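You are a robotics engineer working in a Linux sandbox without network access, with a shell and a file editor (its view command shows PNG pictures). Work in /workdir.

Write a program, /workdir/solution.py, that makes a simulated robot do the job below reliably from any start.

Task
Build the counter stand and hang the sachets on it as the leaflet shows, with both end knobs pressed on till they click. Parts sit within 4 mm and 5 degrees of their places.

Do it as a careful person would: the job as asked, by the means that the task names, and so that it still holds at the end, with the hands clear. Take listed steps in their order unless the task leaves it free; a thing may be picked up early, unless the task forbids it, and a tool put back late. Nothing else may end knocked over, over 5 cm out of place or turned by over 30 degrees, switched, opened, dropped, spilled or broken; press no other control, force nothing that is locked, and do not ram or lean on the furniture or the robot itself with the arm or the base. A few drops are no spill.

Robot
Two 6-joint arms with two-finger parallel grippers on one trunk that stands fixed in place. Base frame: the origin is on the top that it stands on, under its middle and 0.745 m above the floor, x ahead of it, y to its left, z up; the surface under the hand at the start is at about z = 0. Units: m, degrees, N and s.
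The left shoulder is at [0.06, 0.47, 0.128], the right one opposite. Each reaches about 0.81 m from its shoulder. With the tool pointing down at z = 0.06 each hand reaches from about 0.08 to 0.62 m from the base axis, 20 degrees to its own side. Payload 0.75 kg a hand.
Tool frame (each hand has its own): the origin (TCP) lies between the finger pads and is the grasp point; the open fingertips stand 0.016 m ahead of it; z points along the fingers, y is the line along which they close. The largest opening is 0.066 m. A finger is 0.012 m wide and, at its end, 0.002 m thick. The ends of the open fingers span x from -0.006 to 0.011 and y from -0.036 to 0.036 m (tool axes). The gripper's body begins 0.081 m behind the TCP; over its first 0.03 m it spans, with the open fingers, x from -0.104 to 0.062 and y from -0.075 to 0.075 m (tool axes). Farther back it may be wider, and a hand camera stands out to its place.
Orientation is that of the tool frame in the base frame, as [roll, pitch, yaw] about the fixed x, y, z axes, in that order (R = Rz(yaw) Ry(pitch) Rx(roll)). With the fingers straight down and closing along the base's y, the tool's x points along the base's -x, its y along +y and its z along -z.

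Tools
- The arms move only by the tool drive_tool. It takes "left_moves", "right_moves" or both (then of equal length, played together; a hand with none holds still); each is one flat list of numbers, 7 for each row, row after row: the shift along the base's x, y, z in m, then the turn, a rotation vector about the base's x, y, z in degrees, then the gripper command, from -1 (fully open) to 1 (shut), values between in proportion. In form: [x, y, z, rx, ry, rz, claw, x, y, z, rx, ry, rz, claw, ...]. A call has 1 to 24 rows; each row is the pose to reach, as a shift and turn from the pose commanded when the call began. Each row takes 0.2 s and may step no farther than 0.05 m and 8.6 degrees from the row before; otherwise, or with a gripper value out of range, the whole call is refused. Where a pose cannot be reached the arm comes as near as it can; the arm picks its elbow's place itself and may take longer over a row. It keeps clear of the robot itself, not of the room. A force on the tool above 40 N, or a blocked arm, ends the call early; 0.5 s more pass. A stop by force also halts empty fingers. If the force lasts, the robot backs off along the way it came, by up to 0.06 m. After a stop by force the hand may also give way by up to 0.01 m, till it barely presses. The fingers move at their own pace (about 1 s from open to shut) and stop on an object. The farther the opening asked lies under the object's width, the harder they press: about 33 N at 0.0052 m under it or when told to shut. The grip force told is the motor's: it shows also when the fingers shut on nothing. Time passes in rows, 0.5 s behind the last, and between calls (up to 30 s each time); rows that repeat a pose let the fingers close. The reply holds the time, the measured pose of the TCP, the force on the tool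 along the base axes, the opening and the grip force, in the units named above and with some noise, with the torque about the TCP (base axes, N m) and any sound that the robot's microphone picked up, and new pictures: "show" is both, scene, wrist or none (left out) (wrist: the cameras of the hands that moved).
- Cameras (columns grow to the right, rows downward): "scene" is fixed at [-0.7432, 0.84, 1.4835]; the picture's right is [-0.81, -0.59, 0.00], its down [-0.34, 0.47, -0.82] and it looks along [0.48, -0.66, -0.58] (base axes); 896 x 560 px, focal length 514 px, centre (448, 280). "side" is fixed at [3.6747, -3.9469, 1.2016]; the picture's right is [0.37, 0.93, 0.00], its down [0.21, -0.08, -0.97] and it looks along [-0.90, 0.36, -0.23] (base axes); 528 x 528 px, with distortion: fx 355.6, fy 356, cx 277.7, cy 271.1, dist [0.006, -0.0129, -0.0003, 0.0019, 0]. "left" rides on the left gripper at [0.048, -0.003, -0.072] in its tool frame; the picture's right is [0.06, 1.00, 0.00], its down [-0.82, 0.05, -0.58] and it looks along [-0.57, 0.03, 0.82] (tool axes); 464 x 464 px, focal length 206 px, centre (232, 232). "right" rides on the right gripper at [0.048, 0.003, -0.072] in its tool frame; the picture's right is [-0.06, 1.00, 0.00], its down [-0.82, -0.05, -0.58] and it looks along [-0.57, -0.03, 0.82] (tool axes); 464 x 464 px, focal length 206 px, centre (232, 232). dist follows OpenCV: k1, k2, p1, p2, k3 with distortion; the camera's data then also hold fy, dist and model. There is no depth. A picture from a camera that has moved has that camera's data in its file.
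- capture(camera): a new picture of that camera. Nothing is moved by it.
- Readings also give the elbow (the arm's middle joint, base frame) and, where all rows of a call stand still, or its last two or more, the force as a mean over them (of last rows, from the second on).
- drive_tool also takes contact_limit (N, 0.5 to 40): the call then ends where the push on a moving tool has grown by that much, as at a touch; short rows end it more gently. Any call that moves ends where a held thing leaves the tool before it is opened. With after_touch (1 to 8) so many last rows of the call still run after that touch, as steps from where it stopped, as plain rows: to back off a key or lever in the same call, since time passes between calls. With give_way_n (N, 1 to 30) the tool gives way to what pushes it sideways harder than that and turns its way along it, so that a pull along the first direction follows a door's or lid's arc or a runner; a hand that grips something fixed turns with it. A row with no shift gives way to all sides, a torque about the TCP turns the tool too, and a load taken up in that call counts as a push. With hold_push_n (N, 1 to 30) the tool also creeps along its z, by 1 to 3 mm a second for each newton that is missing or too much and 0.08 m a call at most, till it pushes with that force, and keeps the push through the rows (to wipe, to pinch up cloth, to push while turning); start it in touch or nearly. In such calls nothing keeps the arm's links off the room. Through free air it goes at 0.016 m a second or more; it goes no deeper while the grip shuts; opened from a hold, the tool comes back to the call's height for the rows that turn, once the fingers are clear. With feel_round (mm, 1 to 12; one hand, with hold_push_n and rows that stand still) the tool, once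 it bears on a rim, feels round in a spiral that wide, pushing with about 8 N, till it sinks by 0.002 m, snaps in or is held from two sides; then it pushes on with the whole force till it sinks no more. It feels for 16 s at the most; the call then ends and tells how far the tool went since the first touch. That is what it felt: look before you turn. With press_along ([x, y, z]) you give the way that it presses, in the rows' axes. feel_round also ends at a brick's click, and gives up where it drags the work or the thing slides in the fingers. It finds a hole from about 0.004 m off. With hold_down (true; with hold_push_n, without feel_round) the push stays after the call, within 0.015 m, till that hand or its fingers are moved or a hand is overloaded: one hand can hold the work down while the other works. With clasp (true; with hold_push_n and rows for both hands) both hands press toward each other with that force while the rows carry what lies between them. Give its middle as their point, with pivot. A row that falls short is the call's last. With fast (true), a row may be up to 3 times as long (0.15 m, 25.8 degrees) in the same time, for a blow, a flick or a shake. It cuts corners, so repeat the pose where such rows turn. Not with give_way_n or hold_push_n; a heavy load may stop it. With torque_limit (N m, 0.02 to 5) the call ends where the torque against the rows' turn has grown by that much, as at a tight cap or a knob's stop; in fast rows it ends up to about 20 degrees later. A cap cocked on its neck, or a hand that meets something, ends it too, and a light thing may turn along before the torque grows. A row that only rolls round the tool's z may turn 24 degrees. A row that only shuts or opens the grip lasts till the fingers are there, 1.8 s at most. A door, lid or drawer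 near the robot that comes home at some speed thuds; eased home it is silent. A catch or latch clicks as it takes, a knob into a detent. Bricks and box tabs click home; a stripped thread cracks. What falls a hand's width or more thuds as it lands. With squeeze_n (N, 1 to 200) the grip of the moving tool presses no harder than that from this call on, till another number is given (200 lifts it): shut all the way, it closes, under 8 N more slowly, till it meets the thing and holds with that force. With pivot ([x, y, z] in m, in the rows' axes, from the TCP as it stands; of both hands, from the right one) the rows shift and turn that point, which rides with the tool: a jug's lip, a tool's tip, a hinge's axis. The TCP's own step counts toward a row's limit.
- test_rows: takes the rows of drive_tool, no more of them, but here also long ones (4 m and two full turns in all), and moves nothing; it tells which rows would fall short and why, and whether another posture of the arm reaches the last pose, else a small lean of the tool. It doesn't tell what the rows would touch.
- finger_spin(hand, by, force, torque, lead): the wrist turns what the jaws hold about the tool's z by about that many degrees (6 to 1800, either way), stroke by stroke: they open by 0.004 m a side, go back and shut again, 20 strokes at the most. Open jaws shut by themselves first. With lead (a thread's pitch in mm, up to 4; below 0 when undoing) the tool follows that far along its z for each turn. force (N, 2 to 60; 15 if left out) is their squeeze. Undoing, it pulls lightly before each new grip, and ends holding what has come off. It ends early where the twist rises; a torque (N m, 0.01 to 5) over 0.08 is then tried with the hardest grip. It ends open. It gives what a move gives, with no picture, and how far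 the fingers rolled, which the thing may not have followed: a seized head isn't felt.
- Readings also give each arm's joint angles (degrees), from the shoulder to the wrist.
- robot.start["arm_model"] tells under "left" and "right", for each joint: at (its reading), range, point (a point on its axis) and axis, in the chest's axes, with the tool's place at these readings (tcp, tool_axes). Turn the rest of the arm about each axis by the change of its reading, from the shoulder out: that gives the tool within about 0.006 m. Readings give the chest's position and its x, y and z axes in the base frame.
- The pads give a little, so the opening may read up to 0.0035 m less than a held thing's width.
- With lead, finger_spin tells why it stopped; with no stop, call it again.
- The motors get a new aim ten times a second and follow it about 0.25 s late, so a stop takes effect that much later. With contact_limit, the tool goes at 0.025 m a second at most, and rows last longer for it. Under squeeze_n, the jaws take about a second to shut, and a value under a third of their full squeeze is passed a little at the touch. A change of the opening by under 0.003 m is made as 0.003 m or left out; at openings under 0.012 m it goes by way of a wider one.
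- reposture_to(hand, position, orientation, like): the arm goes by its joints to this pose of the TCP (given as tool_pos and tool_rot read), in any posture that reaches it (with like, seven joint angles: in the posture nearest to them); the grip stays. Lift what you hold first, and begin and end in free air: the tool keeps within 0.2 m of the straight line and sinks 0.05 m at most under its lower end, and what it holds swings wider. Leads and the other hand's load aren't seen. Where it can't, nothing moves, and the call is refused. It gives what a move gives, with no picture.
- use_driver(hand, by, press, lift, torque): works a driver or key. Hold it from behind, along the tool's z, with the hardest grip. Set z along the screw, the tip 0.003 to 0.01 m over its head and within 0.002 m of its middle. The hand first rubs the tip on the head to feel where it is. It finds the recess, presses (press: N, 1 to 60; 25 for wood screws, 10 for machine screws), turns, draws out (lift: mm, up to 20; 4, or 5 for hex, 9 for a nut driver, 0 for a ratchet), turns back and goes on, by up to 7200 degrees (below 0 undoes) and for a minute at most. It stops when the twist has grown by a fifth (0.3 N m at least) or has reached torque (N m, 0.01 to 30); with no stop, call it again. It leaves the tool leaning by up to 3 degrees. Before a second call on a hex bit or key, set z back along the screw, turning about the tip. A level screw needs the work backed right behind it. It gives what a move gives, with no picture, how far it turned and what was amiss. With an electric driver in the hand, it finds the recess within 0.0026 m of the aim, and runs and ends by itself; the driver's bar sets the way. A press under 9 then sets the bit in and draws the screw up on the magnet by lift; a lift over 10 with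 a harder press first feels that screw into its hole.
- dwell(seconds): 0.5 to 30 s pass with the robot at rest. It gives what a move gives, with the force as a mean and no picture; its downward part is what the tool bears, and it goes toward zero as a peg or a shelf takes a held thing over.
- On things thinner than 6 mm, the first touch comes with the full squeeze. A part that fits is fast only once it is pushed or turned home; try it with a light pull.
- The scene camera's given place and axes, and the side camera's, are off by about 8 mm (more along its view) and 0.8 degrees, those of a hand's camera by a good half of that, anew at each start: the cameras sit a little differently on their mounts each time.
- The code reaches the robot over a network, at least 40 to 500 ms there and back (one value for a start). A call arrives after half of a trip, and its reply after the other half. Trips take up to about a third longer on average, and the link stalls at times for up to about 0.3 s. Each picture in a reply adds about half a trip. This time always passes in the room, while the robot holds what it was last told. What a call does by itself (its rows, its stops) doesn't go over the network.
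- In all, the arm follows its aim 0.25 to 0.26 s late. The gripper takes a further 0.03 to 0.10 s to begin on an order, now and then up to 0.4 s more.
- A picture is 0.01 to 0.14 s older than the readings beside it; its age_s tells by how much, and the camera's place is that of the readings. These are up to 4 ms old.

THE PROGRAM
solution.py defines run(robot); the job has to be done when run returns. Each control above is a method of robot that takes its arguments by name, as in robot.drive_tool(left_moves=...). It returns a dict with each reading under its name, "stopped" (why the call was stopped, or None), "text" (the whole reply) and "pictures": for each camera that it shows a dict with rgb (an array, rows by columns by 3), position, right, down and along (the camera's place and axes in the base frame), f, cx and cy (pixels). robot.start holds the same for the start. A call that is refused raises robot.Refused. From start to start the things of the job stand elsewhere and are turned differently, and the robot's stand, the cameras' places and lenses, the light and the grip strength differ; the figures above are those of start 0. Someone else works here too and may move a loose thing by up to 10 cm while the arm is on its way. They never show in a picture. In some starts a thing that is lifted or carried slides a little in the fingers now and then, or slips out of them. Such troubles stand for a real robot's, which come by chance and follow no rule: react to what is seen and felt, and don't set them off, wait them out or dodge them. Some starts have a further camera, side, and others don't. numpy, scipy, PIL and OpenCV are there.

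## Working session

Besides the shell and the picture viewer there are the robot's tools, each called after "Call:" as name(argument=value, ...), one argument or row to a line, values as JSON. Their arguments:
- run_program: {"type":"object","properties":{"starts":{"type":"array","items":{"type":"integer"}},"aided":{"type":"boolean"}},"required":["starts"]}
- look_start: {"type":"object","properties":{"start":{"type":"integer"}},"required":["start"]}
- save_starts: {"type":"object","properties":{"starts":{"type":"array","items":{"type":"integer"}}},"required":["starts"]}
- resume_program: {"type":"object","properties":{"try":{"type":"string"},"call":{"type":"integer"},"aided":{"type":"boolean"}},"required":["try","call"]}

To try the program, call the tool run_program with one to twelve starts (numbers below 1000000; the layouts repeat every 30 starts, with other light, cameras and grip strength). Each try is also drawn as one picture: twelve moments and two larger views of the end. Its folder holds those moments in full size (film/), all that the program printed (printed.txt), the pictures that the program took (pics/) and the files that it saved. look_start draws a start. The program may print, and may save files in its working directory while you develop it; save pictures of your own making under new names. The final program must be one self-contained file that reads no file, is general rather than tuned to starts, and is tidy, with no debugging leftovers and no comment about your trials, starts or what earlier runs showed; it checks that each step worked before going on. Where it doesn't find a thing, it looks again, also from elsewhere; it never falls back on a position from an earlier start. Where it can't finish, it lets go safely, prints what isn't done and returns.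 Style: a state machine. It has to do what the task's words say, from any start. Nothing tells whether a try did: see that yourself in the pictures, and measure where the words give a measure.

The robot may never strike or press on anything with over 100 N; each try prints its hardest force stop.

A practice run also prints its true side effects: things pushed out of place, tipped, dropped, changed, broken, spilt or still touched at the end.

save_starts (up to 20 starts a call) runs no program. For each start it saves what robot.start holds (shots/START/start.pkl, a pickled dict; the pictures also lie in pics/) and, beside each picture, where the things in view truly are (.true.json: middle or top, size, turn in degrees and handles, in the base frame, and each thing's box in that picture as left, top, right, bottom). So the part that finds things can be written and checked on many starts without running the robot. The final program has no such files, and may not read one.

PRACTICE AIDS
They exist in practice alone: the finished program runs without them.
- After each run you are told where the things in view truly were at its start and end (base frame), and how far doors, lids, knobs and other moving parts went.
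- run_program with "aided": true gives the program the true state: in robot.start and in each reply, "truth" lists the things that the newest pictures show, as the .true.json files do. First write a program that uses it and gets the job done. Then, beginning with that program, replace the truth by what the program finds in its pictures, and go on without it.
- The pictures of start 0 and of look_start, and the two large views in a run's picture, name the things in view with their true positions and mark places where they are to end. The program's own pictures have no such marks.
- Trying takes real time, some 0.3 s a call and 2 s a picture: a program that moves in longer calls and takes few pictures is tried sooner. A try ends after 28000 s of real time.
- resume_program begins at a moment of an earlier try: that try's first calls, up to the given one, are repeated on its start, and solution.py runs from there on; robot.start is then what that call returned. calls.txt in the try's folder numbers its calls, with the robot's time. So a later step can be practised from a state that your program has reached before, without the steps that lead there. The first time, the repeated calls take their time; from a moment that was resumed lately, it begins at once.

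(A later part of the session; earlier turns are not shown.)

```bash
cd /workdir; cat src/40_shapes.py src/50_fit.py
```

```text
# ----------------------------------------------------------------------------
# Shapes.  Each is a few convex pieces (given in mm): z up, x to the front,
# the origin under the middle of the thing or of its line of pins.
# ----------------------------------------------------------------------------
PIN_Y = 115 * MM
FOOT_TOP, FOOT_PIN_TOP = 14 * MM, 32 * MM
POST_SHOULDER, POST_TOP = 106 * MM, 136 * MM
RAIL_TOP, HEADER_BAR_TOP = 10 * MM, 8 * MM
PEG_YS, PEG_Z, PEG_RADIUS = np.array([-93, -31, 31, 93]) * MM, 5 * MM, 2.25 * MM
PEG_KNEE, PEG_TIP = np.array([50, 0, 5]) * MM, np.array([61, 0, 11]) * MM
SACHET_TOP, SACHET_HOLE_Z, HOLE_RADIUS = 90 * MM, 78 * MM, 5.5 * MM
KNOB_TOP = 23 * MM
TRAY_TOP = 8 * MM


def box(xs, ys, zs):
    return np.array(list(itertools.product(xs, ys, zs)), float)


def slab(extent, bevel):
    """A box with its edges taken off."""
    return np.vstack([box(*[(low + bevel * (i != k), high - bevel * (i != k)) for i, (low, high) in enumerate(extent)])
                      for k in range(3)])


def lathe(*rings, y=0, sides=20):
    """Corners of a turned piece; a ring is (z, radius) or (z, x radius, y radius)."""
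    a = (np.arange(sides) + 0.5) * 2 * math.pi / sides
    grow = 2 / (1 + math.cos(math.pi / sides))
    return np.vstack([np.column_stack([grow * ring[1] * np.cos(a), y + grow * ring[-1] * np.sin(a),
                                       np.full(sides, ring[0])]) for ring in rings])


def rod(a, b, radius):
    a, b = np.asarray(a, float), np.asarray(b, float)
    return a + lathe((0, radius), (norm(b - a), radius), sides=8) @ frame(b - a, EY).T


def hull_planes(corners):
    """Planes (n, d) of a convex piece: n . p + d <= 0 inside."""
    return np.unique(ConvexHull(corners).equations.round(6), axis=0)


def thinned(points, cell):
    return points[np.unique(np.round(points / cell), axis=0, return_index=True)[1]]


Edges = namedtuple("Edges", "point along face other_face out painted")


class Shape:
    """Outline samples for fitting, planes for hiding and a point cloud for keeping clear."""
    SPACING = 3 * MM

    def __init__(self, kind, mass, painted, bare=(), holes=(), creases=(), symmetry=1):
        self.kind, self.mass, self.symmetry = kind, mass, symmetry
        self.pieces = [np.asarray(piece) * MM for piece in [*painted, *bare]]
        self.planes = [hull_planes(piece) for piece in self.pieces]
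        self.painted_planes = self.planes[:len(painted)]
        self.corners = np.vstack(self.pieces)
        self.middle = (self.corners.min(0) + self.corners.max(0)) / 2
        self.radius = norm(self.corners - self.middle).max()
        samples = [self.piece_edges(i, i < len(painted)) for i in range(len(self.pieces))]
        samples += [self.rim(np.array(centre) * MM, normal) for centre, normal in holes]
        samples += [self.crease(np.array(a) * MM, np.array(b) * MM) for a, b in zip(creases, creases[1:] + creases[:1])]
        self.edges = Edges(*(np.concatenate(column) for column in zip(*samples)))
        self.cloud = thinned(np.vstack([self.corners] + [self.skin(piece) for piece in self.pieces]), 3.5 * MM)
        skins = [(thinned(self.skin(piece), 3.5 * MM), piece.mean(0)) for piece in self.pieces[:len(painted)]]
        core = np.vstack([skin - np.clip(0.4 * (skin - middle), -8 * MM, 8 * MM) for skin, middle in skins])
        self.core = core[np.random.default_rng(0).choice(len(core), 40 if self.radius < 0.1 else 240)]

    def depth(self, points):
        """About how far points lie outside each piece (below 0: inside)."""
        return np.array([(points @ p[:, :3].T + p[:, 3]).max(-1) for p in self.planes])

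    def piece_edges(self, index, painted):
        hull, rows = ConvexHull(self.pieces[index]), []
        for face, (corners, neighbours) in enumerate(zip(hull.simplices, hull.neighbors)):
            for skip, other in enumerate(neighbours):
                n1, n2 = hull.equations[[face, other], :3]
                if other > face and n1 @ n2 < 0.9995:
                    a, b = hull.points[np.delete(corners, skip)]
                    count = max(1, round(norm(b - a) / self.SPACING))
                    rows += [(a + (b - a) * (i + 0.5) / count, unit(b - a), n1, n2, unit(n1 + n2), painted)
                             for i in range(count)]
        edges = Edges(*map(np.array, zip(*rows)))
        free = self.depth(edges.point + 0.4 * MM * edges.out).min(0) > 0.1 * MM
        return [column[free] for column in edges]

    @staticmethod
    def rim(centre, normal, count=14):
        a = np.arange(count) * 2 * math.pi / count
        radial = np.column_stack([np.cos(a), np.sin(a), 0 * a]) @ frame(normal, EY).T
        face = np.tile(normal, (count, 1))
        return [centre + HOLE_RADIUS * radial, np.cross(face, radial), face, 0 * face, -radial, np.ones(count, bool)]

    def crease(self, a, b):
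        """Where a top meets a side that can be seen; the top lies to the left of the way from a to b."""
        points = np.linspace(a, b, round(norm(b - a) / self.SPACING))
        side = np.tile(np.cross(unit(b - a), EZ), (len(points), 1))
        return [points, np.cross(EZ, side), side, 0 * side, side - EZ, np.ones(len(points), bool)]

    @staticmethod
    def skin(piece):
        points = []
        for a, b, c in piece[ConvexHull(piece).simplices]:
            a, b, c = sorted((a, b, c), key=lambda p: -norm(a + b + c - 3 * p))
            u, v = np.meshgrid(np.linspace(0, 1, int(max(norm(b - a), norm(c - a)) / (2.5 * MM)) + 2),
                               np.linspace(0, 1, int(norm(c - b) / (2.5 * MM)) + 2))
            points.append(a + u.reshape(-1, 1) * (b - a + v.reshape(-1, 1) * (c - b)))
        return np.vstack(points)


def pin(low, high, y=0):
    return lathe((low, 4.4), (high - 2, 4.4), (high, 3.4), y=y, sides=12)


ROUND = 0       # symmetry of a thing that looks the same however it is turned about its z
FOOT = Shape("foot", 0.0, [slab(((-25, 95), (-130, 130), (4, 14)), 1.6)], [pin(14, 32, y) for y in (-115, 115)],
             creases=((-24.3, -129.3, 13.3), (94.3, -129.3, 13.3), (94.3, 129.3, 13.3), (-24.3, 129.3, 13.3)))
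POST = Shape("post", 0.05, [lathe((0, 14.7), (3, 14.7)), lathe((3, 8.7), (102, 8.7)), lathe((102, 14.7), (105.6, 14.7))],
             [pin(105.6, 136)], symmetry=ROUND)
RAIL = Shape("rail", 0.08, [box((-15, 15), (-130, 130), (0, 10))],
             [rod(a + (0, y, 0), b + (0, y, 0), 2.25) for y in PEG_YS / MM
              for a, b in ((np.array([15, 0, 5]), PEG_KNEE / MM), (PEG_KNEE / MM, PEG_TIP / MM))],
             [((0, y, z), up * EZ) for y in (-115, 115) for z, up in ((10, 1), (0, -1))])
HEADER = Shape("header", 0.06, [box((-11.2, 11.2), (-130, 130), (0, 8)), box((-1.5, 1.5), (-94.5, 94.5), (8, 62))],
               holes=[((0, y, z), up * EZ) for y in (-115, 115) for z, up in ((8, 1), (0, -1))], symmetry=2)
SACHET = Shape("sachet", 0.03, [np.vstack([lathe((0, 9.5, 23.7), (45, 9.5, 23.7)), box((-1.5, 1.5), (-24, 24), [56])]),
                          box((-1.5, 1.5), (-24, 24), (56, 90))],
               holes=[((0, 0, 78), side * EX) for side in (1, -1)], symmetry=2)
TRAY = Shape("tray", 0.0, [box((-135, 135), (-145, 145), (0, 8))], symmetry=2)
KNOB = Shape("knob", 0.02, [lathe((0, 10), (13, 10), (17, 9.1), (20, 7.1), (22, 4.4), (23, 1), sides=16)], symmetry=ROUND)


class Thing:
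    """A part of the job and where it is believed to be."""

    def __init__(self, shape, colour, T):
        self.shape, self.colour, self.T = shape, colour, T
        self.lost, self.parked = False, 0

    def __str__(self):
        return "%s %s" % (self.colour, self.shape.kind)

    @property
    def middle(self):
        return apply(self.T, self.shape.middle)

    @property
    def upright(self):
        return self.T[2, 2] > math.cos(25 * DEG)

    def parts(self, T):
        return [(self, T)]

    def planes(self):
        return moved_planes(self.shape.planes, self.T)

    def cloud(self):
        return apply(self.T, self.shape.cloud)


class Group:
    """Things that are fitted as one; its pose moves them all from where they are."""
    Extent = namedtuple("Extent", "middle radius")

    def __init__(self, things, middle):
        self.things, self.shape = things, self.Extent(middle, 0.15)

    def parts(self, T):
        return [(thing, T @ thing.T) for thing in self.things]


def moved_planes(pieces, T):
    back = inv(T)
    return [planes @ back for planes in pieces]


def pierced(eye, points, pieces, reach=1.0):
    """Which rays from the eye meet a convex piece within `reach` times the way to their points."""
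    if not pieces or not len(points):
        return np.zeros(len(points), bool)
    planes, first = np.vstack(pieces), np.cumsum([0] + [len(p) for p in pieces[:-1]])
    slope = (points - eye) @ planes[:, :3].T
    t = -(planes[:, :3] @ eye + planes[:, 3]) / np.where(slope == 0, 1e-12, slope)
    enter = np.maximum.reduceat(np.where(slope < 0, t, 0), first, axis=1)
    leave = np.minimum.reduceat(np.where(slope >= 0, t, reach), first, axis=1)
    return (enter < leave).any(1)


# The hand, in its tool frame.  A finger's sections are (z, half width, thickness).
FINGER_X, FINGER_TIP = 3 * MM, 16 * MM
FINGER = ((15, 5, 1.5), (0, 8, 5.5), (-20, 15, 14), (-50, 30, 26), (-60, 33, 26), (-77, 22, 26))
HAND_BOXES = (((-22, 22), (-75, 75), (-102, -77)), ((-42, 18), (-24, 24), (-140, -102)),
              ((-120, -42), (-26, 26), (-140, -99)), ((22, 62), (-13, 13), (-97, -76)),
              ((-38, 38), (-38, 38), (-225, -140)))
FINGER_PLANES = [hull_planes(np.vstack([box((FINGER_X / MM - w, FINGER_X / MM + w), (0, side * t), [z]) for z, w, t in FINGER]) * MM)
                 for side in (1, -1)]
HAND_PLANES = [hull_planes(box(*extent) * MM) for extent in HAND_BOXES]


def finger_planes(tool, width, margin=2 * MM):
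    return [moved_planes([planes - (0, 0, 0, margin)], tool @ pose((0, side * width / 2, 0)))[0]
            for planes, side in zip(FINGER_PLANES, (1, -1))]


def hand_planes(tool, width):
    return finger_planes(tool, width, 4 * MM) + moved_planes([p - (0, 0, 0, 4 * MM) for p in HAND_PLANES], tool)
# ----------------------------------------------------------------------------
# Fitting.  A shape's outline is laid on the edges in one or more views.
# ----------------------------------------------------------------------------
WOOD = np.array([200, 168, 128], np.float32)
PAINTS = {      # middle hue, half its range; saturation from, to; value from, to
    "red": (3, 11, 0.40, 2, 0.25, 2), "orange": (22, 7, 0.58, 2, 0.3, 2), "yellow": (43, 9, 0.56, 2, 0.3, 2),
    "gold": (40, 9, 0.54, 2, 0.25, 2), "green": (115, 45, 0.24, 2, 0.12, 2), "blue": (220, 24, 0.28, 2, 0.12, 2),
    "purple": (290, 32, 0.26, 2, 0.12, 2), "black": (0, 999, -1, 0.5, -1, 0.4), "grey": (0, 999, -1, 0.3, -1, 0.56),
    "chrome": (0, 999, -1, 0.25, 0.4, 0.8), "white": (0, 999, -1, 0.2, 0.72, 9), "wood": (33, 8, 0.23, 0.5, 0.42, 2),
    "steel": (0, 999, -1, 0.24, -1, 0.74), "soot": (0, 999, -1, 0.36, -1, 0.55)}
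GLOSSY = {"grey": "steel", "black": "soot"}     # how dark paints may look where they catch the light


def to_hsv(colours):
    return cv2.cvtColor(np.ascontiguousarray(colours, np.float32), cv2.COLOR_RGB2HSV)


def likeness(paint, hsv):
    """How like a paint (0..1) each colour is."""
    hue, spread, s_low, s_high, v_low, v_high = PAINTS[paint]
    h, s, v = hsv[..., 0], hsv[..., 1], hsv[..., 2]
    margins = [(spread - np.abs((h - hue + 180) % 360 - 180)) / (2 + 0.3 * spread),
               np.minimum(s - s_low, s_high - s) / 0.12, np.minimum(v - v_low, v_high - v) / 0.1]
    return np.clip(0.5 + np.minimum.reduce(margins), 0, 1)


def hidden(view, points, pieces=()):
    """Which points the view's own fingers, the other hand or the given pieces hide."""
    return pierced(view.eye, points, [*finger_planes(view.tool, view.width), *view.screens, *pieces])


def wood_samples(view, loose):
    """The picture's own colours where it shows bare bench top."""
    grid = np.mgrid[8:view.rgb.shape[1]:12, 8:view.rgb.shape[0]:12].reshape(2, -1).T
    points = view.on_plane(grid, 0)
    keep = (np.abs(points[:, 0] - 0.33) < 0.3) & (np.abs(points[:, 1]) < 0.5)
    keep[keep] = ~hidden(view, points[keep])
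    colours = view.rgb[grid[keep, 1], grid[keep, 0]].astype(np.float32).reshape(-1, 3)
    if not len(colours):
        return colours
    h, s, v = to_hsv(colours[None] * view.gain / 255)[0].T
    return colours[(np.abs(h - 33) < 6 + 12 * loose) & (np.abs(s - 0.36) < 0.1 + 0.1 * loose) & (v > 0.5 - 0.35 * loose)]


def balance(view, usual):
    """Sets the view's gains so that the bench top has the colour WOOD."""
    view.gain = usual
    samples = wood_samples(view, loose=0.4)
    if len(samples) > 60:
        view.gain = WOOD / np.median(samples, 0)


def nudged(T, twist, about):
    return shifted(turned(T, rot(twist[3:]), about), twist[:3])


def freedom(across, up, tilt, turn):
    """Independent shifts and turns of a thing, one sigma each, as columns."""
    return np.diag([across, across, up, tilt, tilt, turn])


def outline(thing, T, view, others, most):
    """Visible outline samples: points, directions along and across, weights, which are painted."""
    shape, edges = thing.shape, thing.shape.edges
    sight = edges.point - apply(inv(T), view.eye)
    index = np.flatnonzero((np.sum(edges.face * sight, 1) < 0) != (np.sum(edges.other_face * sight, 1) < 0))
    pixels, depth = view.project(apply(T, edges.point[index]))
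    across = np.cross(edges.along[index], unit(sight[index]))
    length = shape.SPACING * norm(across) * view.f / np.maximum(depth, 0.01)
    shown = view.inside(pixels, depth, 5)
    if not shown.any():
        return None
    index, across, length = index[shown], unit(across[shown]), np.minimum(length[shown], 4)
    total = np.cumsum(length)
    picks = np.unique(np.searchsorted(total, np.arange(1.0, total[-1], max(3.0, total[-1] / most))))
    index, across = index[picks], across[picks]
    across *= np.sign(np.sum(across * edges.out[index], 1))[:, None]
    rim = ~edges.other_face[index].any(1)
    probe = edges.point[index] + np.where(rim[:, None], 2.5 * MM * edges.face[index], 0.8 * MM * across)
    eye = apply(inv(T), view.eye)
    keep = ~pierced(eye, probe, shape.planes) & ~hidden(view, apply(T, probe), others)
    keep &= rim | ~edges.painted[index] | ~pierced(eye, probe, shape.painted_planes, 3.0)
    if not keep.any():
        return None
    index = index[keep]
    return apply(T, edges.point[index]), edges.along[index] @ T[:3, :3].T, across[keep] @ T[:3, :3].T, edges.painted[index]


def in_front(view, thing, T, others):
    """The pieces of those other things that may hide some of this one."""
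    middle, pieces = apply(T, thing.shape.middle) - view.eye, []
    for other in others:
        there = other.middle - view.eye
        spread = math.asin(min(1, thing.shape.radius / norm(middle))) + math.asin(min(1, other.shape.radius / norm(there)))
        if other is not thing and angle(middle, there) < spread:
            pieces += other.planes()
    return pieces


class Trace:
    """The edges that lie across a thing's outline, up to `reach` pixels to either side."""

    def __init__(self, thing, T, views, others, reach, most=90):
        self.reach, self.about = reach, apply(T, thing.shape.middle)
        steps = np.arange(-reach - 3, reach + 4)
        rows, self.owner, edges = [np.zeros((0, 6))], [], []
        for (part, there), (k, view) in itertools.product(thing.parts(T), enumerate(views)):
            seen = outline(part, there, view, in_front(view, part, there, others), most)
            if seen is None:
                continue
            points, along, across, painted = seen
            pixels, depth = view.project(points)
            way = unit(view.project(points + 0.1 * MM * along)[0] - pixels)
            normal = np.column_stack([way[:, 1], -way[:, 0]])
            scale = np.sum((view.project(points + 0.1 * MM * across)[0] - pixels) * normal, 1) / (0.1 * MM)
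            line = pixels[:, None] + (normal * np.sign(scale)[:, None])[:, None] * steps[:, None]
            strips = np.array([view.colours(line + side * way[:, None]) for side in (-1.0, 0.0, 1.0)])
            edges.append(self.find_edges(strips, painted, part.colour))
            rows.append(np.hstack([across, np.cross(points - self.about, across)]) * np.abs(scale)[:, None])
            self.owner += [k] * len(points)
        self.J, self.owner = np.vstack(rows), np.array(self.owner, int)
        self.count = len(self.J)
        if self.count:
            self.place, self.strength = np.concatenate(edges, 1)

    def find_edges(self, strips, painted, paint):
        """Along each strip, where the edges are and how like the thing's outline they look."""
        profiles = strips.mean(0)
        change, aside = norm(profiles[:, 2:] - profiles[:, :-2]), (strips[2] - strips[0])
        aside = norm(aside[:, 2:-4] + aside[:, 3:-3] + aside[:, 4:-2]) / 3
        square = 1 / (1 + (aside / (0.55 * change[:, 2:-2] + 0.01)) ** 4)
        slope = change / (0.25 + profiles[:, 1:-1].mean(2))
        before, here, after = slope[:, 1:-3], slope[:, 2:-2], slope[:, 3:-1]
        peak = (here > before) & (here >= after)
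        between = 0.5 * (after - before) / np.maximum(2 * here - before - after, 1e-6) * peak
        hsv = to_hsv(profiles)
        like = np.where(painted[:, None], likeness(GLOSSY.get(paint, paint), hsv), likeness("chrome", hsv))
        inner = np.maximum.reduce([like[:, :-6], like[:, 1:-5], like[:, 2:-4]])
        outer = np.minimum(like[:, 5:-1], like[:, 6:])
        floor = np.where(painted & (paint not in ("chrome", "grey")), 0.08, 0.35)[:, None]
        return (np.arange(-self.reach, self.reach + 1) + between,
                peak * square * (1 - np.exp(-(here / 0.13) ** 2)) * (floor + (1 - floor) * inner * (1 - 0.85 * outer)))

    def match(self, twist, sigma):
        """Per sample, the likeliest edge after a twist: its weight and how far off it is."""
        miss = self.place - (self.J @ twist)[:, None]
        weight = self.strength * np.exp(-0.5 * (miss / sigma) ** 2)
        best = np.arange(self.count), weight.argmax(1)
        return weight[best], miss[best]

    def scores(self, twists, sigma):
        """Mean edge strength under each of many twists (rows)."""
        kernel = np.exp(-0.5 * (np.arange(-8, 9) / sigma) ** 2)
        table = np.minimum(ndimage.convolve1d(self.strength, kernel, axis=1, mode="constant"), 1)
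        table = np.pad(table, ((0, 0), (1, 1))).astype(np.float32)
        column = np.clip(np.rint(twists @ self.J.T) + self.reach + 1, 0, table.shape[1] - 1).astype(np.int32)
        return table.ravel()[column + np.arange(self.count, dtype=np.int32) * table.shape[1]].mean(1)


Fit = namedtuple("Fit", "T score count rows", defaults=[None])      # rows: weighted (slopes by twist, miss)
DRAWS = np.random.default_rng(0).standard_normal((400, 6))


def fit(thing, T, views, free, others=(), search=True):
    """The pose near T (within a few times `free`) that lays the outline best on the edges."""
    about, x = apply(T, thing.shape.middle), np.zeros(free.shape[1])
    size = norm(norm(free[:3])) + 0.6 * thing.shape.radius * norm(norm(free[3:]))
    pixels = size * max([view.f / max(norm(about - view.eye), 0.07) for view in views], default=0)
    stages = [("cloud", 1.2), ("cloud", 0.4), ("descent", 2.0), ("scan", 1.8)] if search else [("descent", 2.0)]
    for stage, spread in stages + [("descent", 1.2)]:
        reach = 5 if stage == "descent" else int(np.clip(1.8 * spread * pixels, 4, 45))
        trace = Trace(thing, nudged(T, free @ x, about), views, others, reach, 50 if stage == "cloud" else 90)
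        if trace.count < 6:
            return Fit(T, 0.0, 0)
        A, step = trace.J @ free, np.zeros_like(x)
        for shrink in (1.0, 0.5, 0.25):
            if stage == "descent":
                weight, miss = trace.match(free @ step, spread * (0.5 + 0.5 * shrink))
                step += np.linalg.solve(A.T * weight @ A + np.eye(len(x)), A.T @ (weight * miss) - x - step)
                continue
            if stage == "cloud":
                tries, sigma = spread * shrink * DRAWS[:, :len(x)], np.clip(0.22 * spread * pixels * shrink, 1, 4)
            else:
                directions = np.linalg.eigh(A.T @ A)[1].T
                tries, sigma = np.vstack([np.outer(np.linspace(-5, 5, 81) * shrink, d) for d in directions]), 1.0
            tries = np.vstack([step, step + tries])
            step = tries[np.argmax(trace.scores(tries @ free.T, sigma) - 0.003 * np.sum((x + tries) ** 2, 1))]
        x = x + step
    weight, miss = trace.match(free @ step, 1.0)
    return Fit(nudged(T, free @ x, about), float(weight.mean()), trace.count, np.column_stack([trace.J, miss]) * np.sqrt(weight)[:, None])


def twist_of(move, about):
    return np.r_[apply(move, about) - about, rotvec(move[:3, :3])]


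def recentred(about, to):
    """Takes twists about one point to the same twists about another."""
    return np.block([[np.eye(3), -skew(to - about)], [np.zeros((3, 3)), np.eye(3)]])


def fused(sightings, count):
    """The unknowns (in sigmas) that best explain (twist by unknowns, twist seen, rows of the fit), odd ones discounted."""
    trust = np.ones(len(sightings))
    for _ in range(6):
        A = [rows[:, :6] @ slopes for slopes, _, rows in sightings]
        b = [rows[:, :6] @ seen + rows[:, 6] for _, seen, rows in sightings]
        x = np.linalg.solve(np.eye(count) + sum(t * a.T @ a for t, a in zip(trust, A)), sum(t * a.T @ v for t, a, v in zip(trust, A, b)))
        misfit = [np.sum((a @ x - v) ** 2) - np.sum(rows[:, 6] ** 2) for a, v, (_, _, rows) in zip(A, b, sightings)]
        trust = 1 / (1 + np.maximum(misfit, 0) / 12)
    LOG("fused", misfit)  #dev
    return x


def paint_match(thing, T, views, others=()):
    """How far the thing's place in the views has its paint."""
    shape, likes = thing.shape, [[0.0]]
    for view in views:
        eye = apply(inv(T), view.eye)
        points = apply(T, shape.core[~pierced(eye, shape.core, shape.planes[len(shape.painted_planes):])])
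        pixels, depth = view.project(points)
        shown = view.inside(pixels, depth) & ~hidden(view, points, in_front(view, thing, T, others))
        if shown.any():
            hsv = to_hsv(view.colours(pixels[shown][None]))
            like = likeness(GLOSSY.get(thing.colour, thing.colour), hsv)
            likes.append(np.maximum(like, likeness("white", hsv))[0] if thing.colour == "chrome" else like[0])
    return float(np.mean(np.concatenate(likes)))
```

```bash
cd /workdir; cat src/70_bench.py src/62_grasps.py src/60_room.py
```

```text
# ----------------------------------------------------------------------------
# The bench: what is known about the things on it, and the looks that tell it.
# ----------------------------------------------------------------------------
SURVEY = (      # the left hand's x, y, z, yaw, lean and roll; the right hand mirrors them
    (0.19, 0.14, 0.28, -70, 10, -90), (0.37, 0.19, 0.29, 80, 5, 0), (0.37, 0.14, 0.3, 80, -15, 0),
    (0.19, 0.27, 0.29, 30, 30, 0), (0.25, 0.34, 0.29, 60, 35, 0), (0.29, 0.49, 0.27, -10, 45, -70),
    (0.23, 0.19, 0.27, -80, 35, 0), (0.37, 0.24, 0.27, -110, -15, 0), (0.26, 0.55, 0.28, -110, -15, 0),
    (0.35, 0.55, 0.3, -30, 0, 70), (0.36, 0.49, 0.29, -90, 30, 20), (0.27, 0.55, 0.3, -60, 30, 0))
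FOUND = 0.27        # the least score of a thing that is found anew
SEEN = 0.25         # the least score of a thing that is seen again where it was expected


def survey_joints(hand, x, y, z, yaw, lean, roll):
    side = np.sign(SHOULDER[hand][1])
    return ik(hand, pose((x, side * y, z), hand_axes(side * yaw * DEG, lean * DEG, side * roll * DEG)))


def fixtures(where, points):
    """A cloud over the robot's own columns and over whatever stands around the worktop."""
    around = ~where & ~ROBOT_FEET
    depth = ndimage.distance_transform_edt(around) * CELL
    height = np.minimum(0.05 + depth, 0.1)
    tall = points[on_map(around & (depth > 0.02), points) & (points[:, 2] > 0.05) & (points[:, 2] < 0.4)
                  & (norm(points[:, :2] - (0.5, 0)) < 0.6) & (np.abs(points[:, 0] - 0.55) < 0.2)]
    if len(tall) >= 8:
        terms, keep = np.column_stack([tall[:, :2], np.ones(len(tall))]), slice(None)
        for _ in range(5):
            slope = np.linalg.lstsq(terms[keep], tall[keep, 2], rcond=None)[0]
            miss = np.abs(terms @ slope - tall[:, 2])
            keep = miss < 2.5 * np.median(miss) + MM
        board = cKDTree(tall[keep, :2]).query(SPOTS)[0] < 0.16
        height = np.where(board, np.clip(SPOTS @ slope[:2] + slope[2] + 0.015, 0.015, 0.3), height)
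    shown = around & (depth < 0.2) & (np.indices(depth.shape).sum(0) % 2 == 0)
    clouds = [np.column_stack([SPOTS[shown], height[shown]])]
    clouds += [np.column_stack([SPOTS[shown & (depth < 0.01)], share * height[shown & (depth < 0.01)]]) for share in (0.4, 0.7)]
    clouds += [Shape.skin(rod(*column)) for column in ROBOT_COLUMNS]
    return thinned(np.vstack(clouds), 8 * MM)


def grip_freedom(thing, tool, loose):
    """How a held thing may sit otherwise than believed: mostly it slides and turns between the pads."""
    x, y, z = tool[:3, :3].T
    lever, firm = thing.middle - tool[:3, 3], 0.3 + 0.3 * loose
    shifts = [np.r_[way, 0, 0, 0] for way in (2 * MM * loose * x, 1.5 * MM * firm * y, 2 * MM * loose * z)]
    turns = [np.r_[np.cross(way, lever), way] for way in (1.5 * DEG * firm * x, 2.5 * DEG * loose * y, 1.5 * DEG * firm * z)]
    return np.column_stack(shifts + turns)


def seat_freedom(shape, loose):
    """How a part may sit on the stand otherwise than believed."""
    turn = {FOOT: 0, RAIL: 0.3, HEADER: 0.3, SACHET: 6}.get(shape, 0)
    return freedom(MM, 0.4 * MM, (3 if shape is SACHET else 0.4) * DEG, turn * DEG) * max(loose, 0.6)


class Bench:
    def __init__(self, rig):
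        self.rig, self.things = rig, []
        self.gains = dict.fromkeys(HANDS, np.ones(3, np.float32))
        self.where = ~ROBOT_FEET
        self.fixtures = fixtures(self.where, np.zeros((0, 3)))

    def loose(self, places):
        placed = [place.thing for place in places]
        return [thing for thing in solids(self.things) if thing not in placed]

    def present(self):
        return [thing for thing in solids(self.things) if not thing.lost]

    def room(self, hand, without=(), extra=()):
        held = [arm.held for arm in self.rig.arms.values()]
        clouds = [thing.cloud() for thing in self.present() if thing not in [*without, *held]]
        return Room(self.rig.arms[hand], [self.fixtures, *clouds, *extra], ground_map(self.things))

    def view(self, hand, picture):
        arm, other = self.rig.arms[hand], self.rig.arms[other_hand(hand)]
        view = View(arm.model, picture, arm.width)
        view.screens = hand_planes(other.tool, other.width)
        balance(view, self.gains[hand])
        return view

    def look(self, hand):
        view = self.view(hand, self.rig.call("capture", camera=hand)["pictures"][hand])
        self.rig.arms[hand].q = view.q
        return view

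    def survey(self):
        """Looks over the bench with both hands, calibrates the arms on the pictures and finds the kit."""
        rig, views, mounts = self.rig, [], {hand: [] for hand in HANDS}
        rig.follow(paced({hand: [arm.q, survey_joints(hand, 0.28, 0.22, 0.29, 0, 0, 0)] for hand, arm in rig.arms.items()}, FAST))
        for hand in HANDS:
            rig.synchronise(hand)
        for stop in SURVEY:
            reply = rig.follow(paced({hand: [arm.q, survey_joints(hand, *stop)] for hand, arm in rig.arms.items()}, FAST), show="wrist")
            for hand in HANDS:
                mounts[hand].append(inv(read_tool(reply, hand)) @ read_camera(reply["pictures"][hand]))
                views.append(self.view(hand, reply["pictures"][hand]))
        for hand, arm in rig.arms.items():
            M = np.array(mounts[hand])
            arm.model.nominal_mount = pose(M[:, :3, 3].mean(0), Rotation.from_matrix(M[:, :3, :3]).mean().as_matrix())
        self.study(views)

    def study(self, views):
        for view in views:
            view.place()
        bundle = Bundle({hand: arm.model for hand, arm in self.rig.arms.items()}, views)
        for scale in (30, 10, 4, 2, 1, 0.7, 0.7):
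            bundle.step(scale)
        for view in views:
            view.gain = np.ones(3, np.float32)
        for hand in HANDS:
            self.gains[hand] = WOOD / np.median(np.vstack([wood_samples(view, 1) for view in views if view.hand == hand]), 0)
        for view in views:
            balance(view, self.gains[view.hand])
        self.things = [Thing(shape, colour, np.eye(4)) for shape, colour, count in KIT for _ in range(count)]
        for thing in self.things:
            thing.lost = True
        self.find(views, [thing for thing in self.things if thing.shape in (TRAY, FOOT, RAIL)], ~ROBOT_FEET)
        refine(bundle, self.known(), 3)
        self.where = worktop(Votes(views), self.known())
        self.find(views, [thing for thing in self.things if thing.lost], self.where)
        refine(bundle, self.known(), 3)
        self.things = [thing for thing in self.things if not (thing.lost and thing.shape is TRAY)]
        self.fixtures = fixtures(self.where, bundle.sure_points())

    def known(self):
        return [thing for thing in self.things if not thing.lost]

    def find(self, views, wanted, where):
        """Looks for lost things in the views."""
        votes = None
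        for (shape, colour), group in itertools.groupby(wanted, lambda thing: (thing.shape, thing.colour)):
            group = list(group)
            if votes is None or shape is POST:
                votes = Votes(views, self.known())
            for thing, (score, found) in zip(group, detect(votes, shape, colour, len(group), self.known(), where)):
                LOG("find", thing, score, found.middle / MM, angle(found.T[:3, 2], EZ) / DEG)  #dev
                if score > (0.1 if shape is TRAY else FOUND):
                    thing.T, thing.lost = found.T, False

    def sight(self, thing, views, free, search=True):
        """Fits a thing where it is expected; tells whether it is there."""
        result = fit(thing, thing.T, views, free, self.present(), search)
        match = paint_match(thing, result.T, views, self.present())
        LOG("sight", thing, result.score, result.count, match, (apply(result.T, thing.shape.middle) - thing.middle) / MM, angle(result.T[:3, 2], EZ) / DEG)  #dev
        seen = result.score > SEEN and result.count >= 12 and match > 0.15
        if seen:
            thing.T = result.T
        return seen

    def align(self, views, stand, apart, target, reach):
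        """Sets right, by all views at once: the stand, its parts `apart`, each arm's bias and the first hand's grip.

        Tells which of these were seen.  All twists are about the target."""
        arms = [self.rig.arms[view.hand] for view in views]
        held, tool = arms[0].held, views[0].tool
        sigmas = {"stand": freedom(2 * MM * reach, 0, 0, 0.5 * DEG * reach)}
        sigmas.update({arm: freedom(1.5 * MM, 1.5 * MM, 0.4 * DEG, 0.4 * DEG) for arm in arms})
        sigmas.update({thing: recentred(thing.T[:3, 3], target) @ seat_freedom(thing.shape, reach) for thing in apart})
        if held:
            held.T = tool @ arms[0].grip
            sigmas[held] = recentred(held.middle, target) @ grip_freedom(held, tool, reach)
        F = {key: np.hstack([sigma * (other is key) for other, sigma in sigmas.items()]) for key in sigmas}
        sightings, seen = [], set()
        for view, arm in zip(views, arms):
            base = Group([thing for thing in stand if thing not in apart], target)
            bodies = [("stand", base, np.eye(4), arm.bias, F[arm] + F["stand"])]
            bodies += [(thing, thing, thing.T, arm.bias, F[arm] + F["stand"] + F[thing]) for thing in apart]
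            if held:
                bodies.append((held, held, held.T, arm.bias @ inv(arms[0].bias), F[arm] - F[arms[0]] + F[held]))
            for key, body, T, bias, slopes in bodies:
                middle = apply(T, body.shape.middle)
                U, S, _ = np.linalg.svd(recentred(target, middle) @ slopes)
                result = fit(body, bias @ T, [view], U * S * min(1, 0.2 + reach), self.present(), search=reach > 0.5)
                LOG("  saw", view.hand[0], key, result.score, result.count, twist_of(result.T @ inv(T), target)[:3] / MM)  #dev
                if result.score > SEEN and result.count >= 8:
                    seen.add(key)
                    sightings.append((recentred(target, middle) @ slopes, twist_of(result.T @ inv(T), middle),
                                      result.rows * min(2, math.sqrt(60 / result.count))))
        x = fused(sightings, 6 * len(sigmas)) if sightings else np.zeros(6 * len(sigmas))
        for view, arm in zip(views, arms):
            arm.bias = nudged(np.eye(4), F[arm] @ x, target)
            view.carry(inv(arm.bias))
        for thing in dict.fromkeys(stand + apart):
            thing.T = nudged(thing.T, (F["stand"] + F.get(thing, 0)) @ x, target)
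        if held:
            arms[0].grip = inv(tool) @ spun_like(held.shape, nudged(held.T, F[held] @ x, target), held.T)
            held.T = views[0].tool @ arms[0].grip
        LOG("  aligned", *[v for key in F for v in (getattr(key, "hand", key), (F[key] @ x)[:3] / MM)])  #dev
        return seen

    def measure_grip(self, arm, views, loose):
        """Finds how the thing sits in the hand whose view comes first."""
        thing, tool = arm.held, views[0].tool
        thing.T = tool @ arm.grip
        seen = self.sight(thing, views, grip_freedom(thing, tool, loose), search=loose > 0.5)
        arm.grip = inv(tool) @ spun_like(thing.shape, thing.T, tool @ arm.grip)
        thing.T = tool @ arm.grip
        return seen
# ----------------------------------------------------------------------------
# Grasps (tool poses in the thing's frame) and the places that the leaflet shows.
# ----------------------------------------------------------------------------
Grasp = namedtuple("Grasp", "G width opening squeeze lying back cost")
HOVER = 0.05        # how far over a grasp the hand stops to look, and how far it lifts or backs off


def pinches(shape, leans, tip, width, spare, yaws=(0,), squeeze=200, lying=False):
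    """Grasps with the fingertips' middle at tip(sin, cos of the lean), in mm along the yaw and up."""
    grasps = []
    for yaw, lean, roll in itertools.product(np.radians(yaws), np.radians(leans), (0, math.pi)):
        ahead, up = tip(math.sin(lean), math.cos(lean))
        R = hand_axes(yaw, lean, roll)
        G = pose(axis_rot(2, yaw) @ (ahead, 0, up) * MM - R @ (FINGER_X, 0, FINGER_TIP), R)
        body = cKDTree(shape.cloud).query(apply(G, BODY_BALLS[:, :3]))[0] - BODY_BALLS[:, 3]
        if body.min() > 3 * MM:
            grasps.append(Grasp(G, width * MM, min((width + spare) * MM, WIDEST), squeeze, lying,
                                -R[:, 2] if lying else EZ, 0.0 if lying else 1.5 * lean ** 2))
    return grasps


STANDING_GRASPS = {
    FOOT: pinches(FOOT, (0, 15, 28, 40), lambda s, c: (9 * s, 16.5 + 5 * s), 9, 22,
                  [side * yaw for side in (1, -1) for yaw in range(60, 121, 15)]),
    POST: pinches(POST, (0, 15, 28, 40), lambda s, c: (11 * s, 108.5 + 5 * s), 9, 20),
    RAIL: pinches(RAIL, (0, 15, 28, 40), lambda s, c: (5 * s, 1.5 + 5 * s), 30, 16, (90, -90)),
    HEADER: pinches(HEADER, (0, 15, 28, 40, 50), lambda s, c: (12 * s, 34), 3, 20, (90,)),
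    SACHET: pinches(SACHET, (0, 12, 24, 35, 45), lambda s, c: (7 * s - 16, 67 + 3 * s), 3, 11, (90,)),
    KNOB: pinches(KNOB, (0, 15, 30), lambda s, c: (6 * s, 3 + 5 * s), 20, 16)}
LYING_GRASPS = {
    POST: pinches(POST, (45, 60, 75, 90, 115), lambda s, c: (12 - 5 * abs(c), 62 - 10 * c), 17.4, 18, lying=True),
    SACHET: pinches(SACHET, (45, 55, 70, 90, 115), lambda s, c: (7.5 - 5 * abs(c), 30 - 6 * c), 44, 22, squeeze=6, lying=True),
    KNOB: pinches(KNOB, (45, 60, 90, 115), lambda s, c: (8 - 5 * abs(c), 2.5 + 5 * s), 20, 16, lying=True)}


def grasps_of(shape, T):
    return (STANDING_GRASPS if T[2, 2] > math.cos(40 * DEG) else LYING_GRASPS).get(shape, [])


def stances(shape, T):
    """The poses in which a thing is just the same; when it lies, its x points down."""
    if T[2, 2] > math.cos(40 * DEG):
        count = shape.symmetry or 24
        return T @ pose(R=axis_rot(2, np.arange(count) * 2 * math.pi / count))
    if shape.symmetry == ROUND:
        return pose(T[:3, 3], frame(T[:3, 2], -EZ))[None]
    return (T @ flat_pose(0, 0, 0, math.pi * (T[2, 0] > 0 and shape.symmetry == 2)))[None]


def spun_like(shape, T, like):
    """Of the poses in which a thing is just the same, the one nearest to another."""
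    if shape.symmetry == ROUND:
        return pose(T[:3, 3], frame(T[:3, 2], like[:3, 0]))
    return T @ flat_pose(0, 0, 0, math.pi * (T[:3, 1] @ like[:3, 1] < 0 and shape.symmetry == 2))


class Place:
    """Where a thing belongs.  Its way lists shifts from the seat: ready, poised, ..., engaged, ..."""

    def __init__(self, step, shape, colour, y=0.0):
        self.step, self.shape, self.colour, self.y, self.thing = step, shape, colour, y, None

    def __str__(self):
        return "step %d, %s %s" % (self.step, self.colour, self.shape.kind)


class PinPlace(Place):
    """On one or two pins, given as (place below, tip of its pin); the seat is `depth` under the tips."""

    def __init__(self, step, shape, colour, pins, depth):
        super().__init__(step, shape, colour, np.mean([below.y + tip[1] for below, tip in pins]))
        self.pins, self.supports = pins, [below for below, _ in pins]
        self.holes = np.array([(0, below.y + tip[1] - self.y, 0) for below, tip in pins])
        self.ready, self.poised = (depth + 14 * MM) * EZ, (depth + 4 * MM) * EZ
        self.entry, self.onward = [(depth - 7 * MM) * EZ], [-1.5 * MM * EZ]
        self.depth = depth

    def seat(self):
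        tips = np.array([apply(below.thing.T, tip) for below, tip in self.pins])
        yaw = yaw_of(tips[-1] - tips[0]) - math.pi / 2 if len(tips) > 1 else 0.0
        return flat_pose(*tips.mean(0) - self.depth * EZ, yaw)


class PegPlace(Place):
    """On a peg of a rail."""
    OUT, SLACK = 32 * MM, HOLE_RADIUS - PEG_RADIUS

    def __init__(self, step, colour, rail, y):
        super().__init__(step, SACHET, colour, y)
        self.supports, self.holes = [rail], np.array([SACHET_HOLE_Z * EZ])
        self.ready, self.poised, *way = [np.array([x - self.OUT, 0, z - PEG_Z + self.SLACK]) for x, z in np.array(
            [(80, 12), (68, 12), (62, 11.5), (55, 8), (49, 5.3), (32, 5), (32, 1.5)]) * MM]
        self.entry, self.onward = way[:2], way[2:]

    def seat(self):
        rail = self.supports[0].thing.T
        hole = apply(rail, (self.OUT, self.y, PEG_Z)) - self.SLACK * EZ
        return flat_pose(*hole - SACHET_HOLE_Z * EZ, yaw_of(rail[:3, 0]))


def leaflet():
    """The places in the leaflet's order.  Seen from the front, the stand's y runs to the right."""
    foot, tip = Place(1, FOOT, "grey"), POST_TOP * EZ
    pin = POST_TOP - POST_SHOULDER
    black = [PinPlace(2, POST, "black", [(foot, (0, y, FOOT_PIN_TOP))], FOOT_PIN_TOP - FOOT_TOP) for y in (-PIN_Y, PIN_Y)]
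    lower = PinPlace(3, RAIL, "red", [(post, tip) for post in black], pin)
    chrome = [PinPlace(5, POST, "chrome", [(post, tip)], pin - RAIL_TOP) for post in black]
    upper = PinPlace(6, RAIL, "red", [(post, tip) for post in chrome], pin)
    row = ("orange", "green", "blue", "purple")
    return [foot, *black, lower, *[PegPlace(4, colour, lower, y) for colour, y in zip(row, PEG_YS)],
            *chrome, upper, *[PegPlace(7, colour, upper, y) for colour, y in zip(row[::-1], PEG_YS)],
            PinPlace(8, HEADER, "yellow", [(post, tip) for post in chrome], pin - RAIL_TOP),
            *[PinPlace(9, KNOB, "gold", [(post, tip)], pin - RAIL_TOP - HEADER_BAR_TOP) for post in chrome]]
# ----------------------------------------------------------------------------
# Keeping clear.  An arm is a set of balls, everything else a cloud of points.
# ----------------------------------------------------------------------------
def finger_balls():
    """Balls (x, y, z, radius) of the finger on the +y side, its pad at y = 0."""
    heights, halves, thicknesses = np.array(FINGER[::-1], float).T
    balls = []
    for z in (13.5, 8, 2, -5, -13, -23, -35, -50, -67):
        half, radius = np.interp(z, heights, halves), max(np.interp(z, heights, thicknesses) / 2, 1.5)
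        balls += [(FINGER_X / MM + x, radius, z, radius) for x in np.linspace(radius - half, half - radius, 3)]
    return np.array(balls) * MM


FINGER_BALLS = finger_balls()
BODY_BALLS = np.array([(x, y, -90, 18) for x in (-9, 9) for y in np.linspace(-62, 62, 7)]
                      + [(x, 0, -120, 33) for x in (-5, -30, -55, -77, -98)]
                      + [(x, 0, -86, 19) for x in (32, 50)]
                      + [(0, 0, z, 46) for z in (-160, -185, -210)]) * MM
LINK_RADIUS = 0.045
SPHERE = unit(box(*[(-1, 0, 1)] * 3)[np.arange(27) != 13])
ROBOT_COLUMNS = [((0, 0, 0), (0, 0, 0.09), 0.05), ((0, 0, 0.09), (-0.16, 0, 0.58), 0.03),
                 *[((x, y, 0), (x, y, height), radius) for x, y, _ in SHOULDER.values()
                   for height, radius in ((0.012, 0.105), (0.14, 0.062))]]


def hand_balls(opening):
    finger = FINGER_BALLS + (0, opening / 2, 0, 0)
    return np.vstack([finger, finger * (1, -1, 1, 1), BODY_BALLS])


def arm_balls(arm, q, opening, laden):
    """Centres and radii of the balls of an arm at a stack of joint vectors."""
    balls = hand_balls(opening)
    if laden and arm.held:
        points = apply(arm.grip, thinned(arm.held.shape.cloud, 12 * MM))
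        balls = np.vstack([balls, np.column_stack([points, np.full(len(points), 2 * MM)])])
    elbow, wrist, tool = arm.model.limbs(q)
    along = np.linspace(0, 1, 7)[:, None]
    links = np.concatenate([elbow[:, None] + along * (wrist - elbow)[:, None],
                            elbow[:, None] + along[1:3] * (SHOULDER[arm.hand] - elbow)[:, None]], 1)
    centres = balls[:, :3] @ tool[:, :3, :3].swapaxes(1, 2) + tool[:, None, :3, 3]
    return np.concatenate([centres, links], 1), np.r_[balls[:, 3], np.full(links.shape[1], LINK_RADIUS)]


def arm_cloud(arm, q, opening):
    centres, radii = arm_balls(arm, np.atleast_2d(q), opening, True)
    return thinned((centres[:, :, None] + (radii[:, None, None] + 5 * MM) * SPHERE).reshape(-1, 3), 5 * MM)


def strain(q):
    """How awkward postures are; infinite out of reach."""
    room = np.minimum(q - JOINT_LOW, JOINT_HIGH - q)
    cost = (np.sum(np.maximum(1 - room / (22 * DEG), 0) ** 2, -1) + 2 * np.maximum(1 - q[..., 4] / (30 * DEG), 0) ** 2
            + 0.12 * q[..., 3] ** 2 + 0.04 * q[..., 5] ** 2)
    return np.where((room.min(-1) > 2 * DEG) & (q[..., 4] > 10 * DEG), cost, np.inf)


class Room:
    """What one arm has to keep clear of."""
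    FAR = 0.09

    def __init__(self, arm, clouds, ground=np.full(ROBOT_FEET.shape, -1.0)):
        self.arm, self.ground, self.tree = arm, ground, cKDTree(np.vstack(clouds), balanced_tree=False)

    def gaps(self, q, opening, laden=False):
        """The least clearance of the arm at each of a stack of joint vectors."""
        centres, radii = arm_balls(self.arm, q, opening, laden)
        near = np.minimum(self.tree.query(centres, eps=0.1, distance_upper_bound=self.FAR)[0], self.FAR)
        above = centres[..., 2] - on_map(self.ground, centres) + 6 * MM
        return (np.minimum(near, above) - radii).min(-1)

    def costs(self, tools, opening, wanted=7 * MM, least=0.0):
        """How ill the hand fits each row of tool poses; infinite where it does not."""
        q = self.arm.model.rough_joints(tools)
        cost = strain(q).max(-1)
        fits = np.isfinite(cost) & (np.ptp(q, axis=-2).max(-1) < 150 * DEG)
        gaps = np.zeros(cost.shape)
        if fits.any():
            gaps[fits] = self.gaps(q[fits].reshape(-1, 6), opening).reshape(-1, q.shape[-2]).min(1)
        return np.where(gaps > least, cost + 3 * np.maximum(1 - gaps / wanted, 0) ** 2, np.inf)

    def exits(self, q, opening):
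        """Straight ways out from a posture, each with the clearance at its end."""
        T = self.arm.model.tool(q)
        home = unit((SHOULDER[self.arm.hand] - T[:3, 3]) * (1, 1, 0))
        found = [(q[None], self.gaps(q[None], opening, True)[0])]
        for way in (EZ, unit(EZ + home), -T[:3, 2], unit(0.4 * EZ + home), unit(0.5 * EZ - EX)):
            path = self.arm.model.joints(pose(T[:3, 3] + np.outer(np.arange(21) * 0.01, way), T[:3, :3]))
            path = path[:np.argmin(np.r_[True, np.isfinite(strain(path[1:])), False])]
            path[0] = q
            gaps = self.gaps(path, opening, True)
            free = np.minimum.accumulate(gaps) > min(gaps[0] - 2 * MM, 8 * MM)
            found += [(path[:n + 1], gaps[n]) for n in (3, 6, 10, 15, 20) if n < len(path) and free[n]]
        return found

    def route(self, start, goal, opening):
        """Joint paths, one after the other, that lead clear of everything; None if there are none."""
        def length(a, b):
            return np.abs(b - a) @ (1, 1, 1, 0.4, 0.5, 0.3)

        def lifted(q, by):
            return np.clip(q + by * DEG * np.array([0, -1, 0.3, 0, 0.5, 0]), JOINT_LOW, JOINT_HIGH)

        ways, rest = [], rest_joints(self.arm)
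        for (out, out_gap), (back, back_gap) in itertools.product(self.exits(start, opening), self.exits(goal, opening)):
            a, b = out[-1], back[-1]
            for via in ([], [lifted((a + b) / 2, 15)], [lifted(a, 20), lifted(b, 20)], [rest], [lifted(rest, 20)]):
                corners = np.array([a, *via, b])
                cost = length(corners[:-1], corners[1:]).sum() + 0.03 * (len(out) + len(back)) + 0.2 * len(via)
                ways.append((cost, min(out_gap, back_gap), out, corners, back))
        ways.sort(key=lambda way: way[0])
        for margin in (0.028, 0.016, 0.007):
            for _, _, out, corners, back in [way for way in ways if way[1] > margin][:150]:
                path = divided(corners, 2.5 * DEG)
                if all(self.gaps(part, opening, True).min() > margin for part in (path[::5], path)):
                    return [part for part in (out, corners, back[::-1]) if len(part) > 1]
        return None


def rest_joints(arm):
    side = np.sign(SHOULDER[arm.hand][1])
    return ik(arm.hand, pose((0.26, 0.4 * side, 0.28), hand_axes(-20 * DEG * side)))
```

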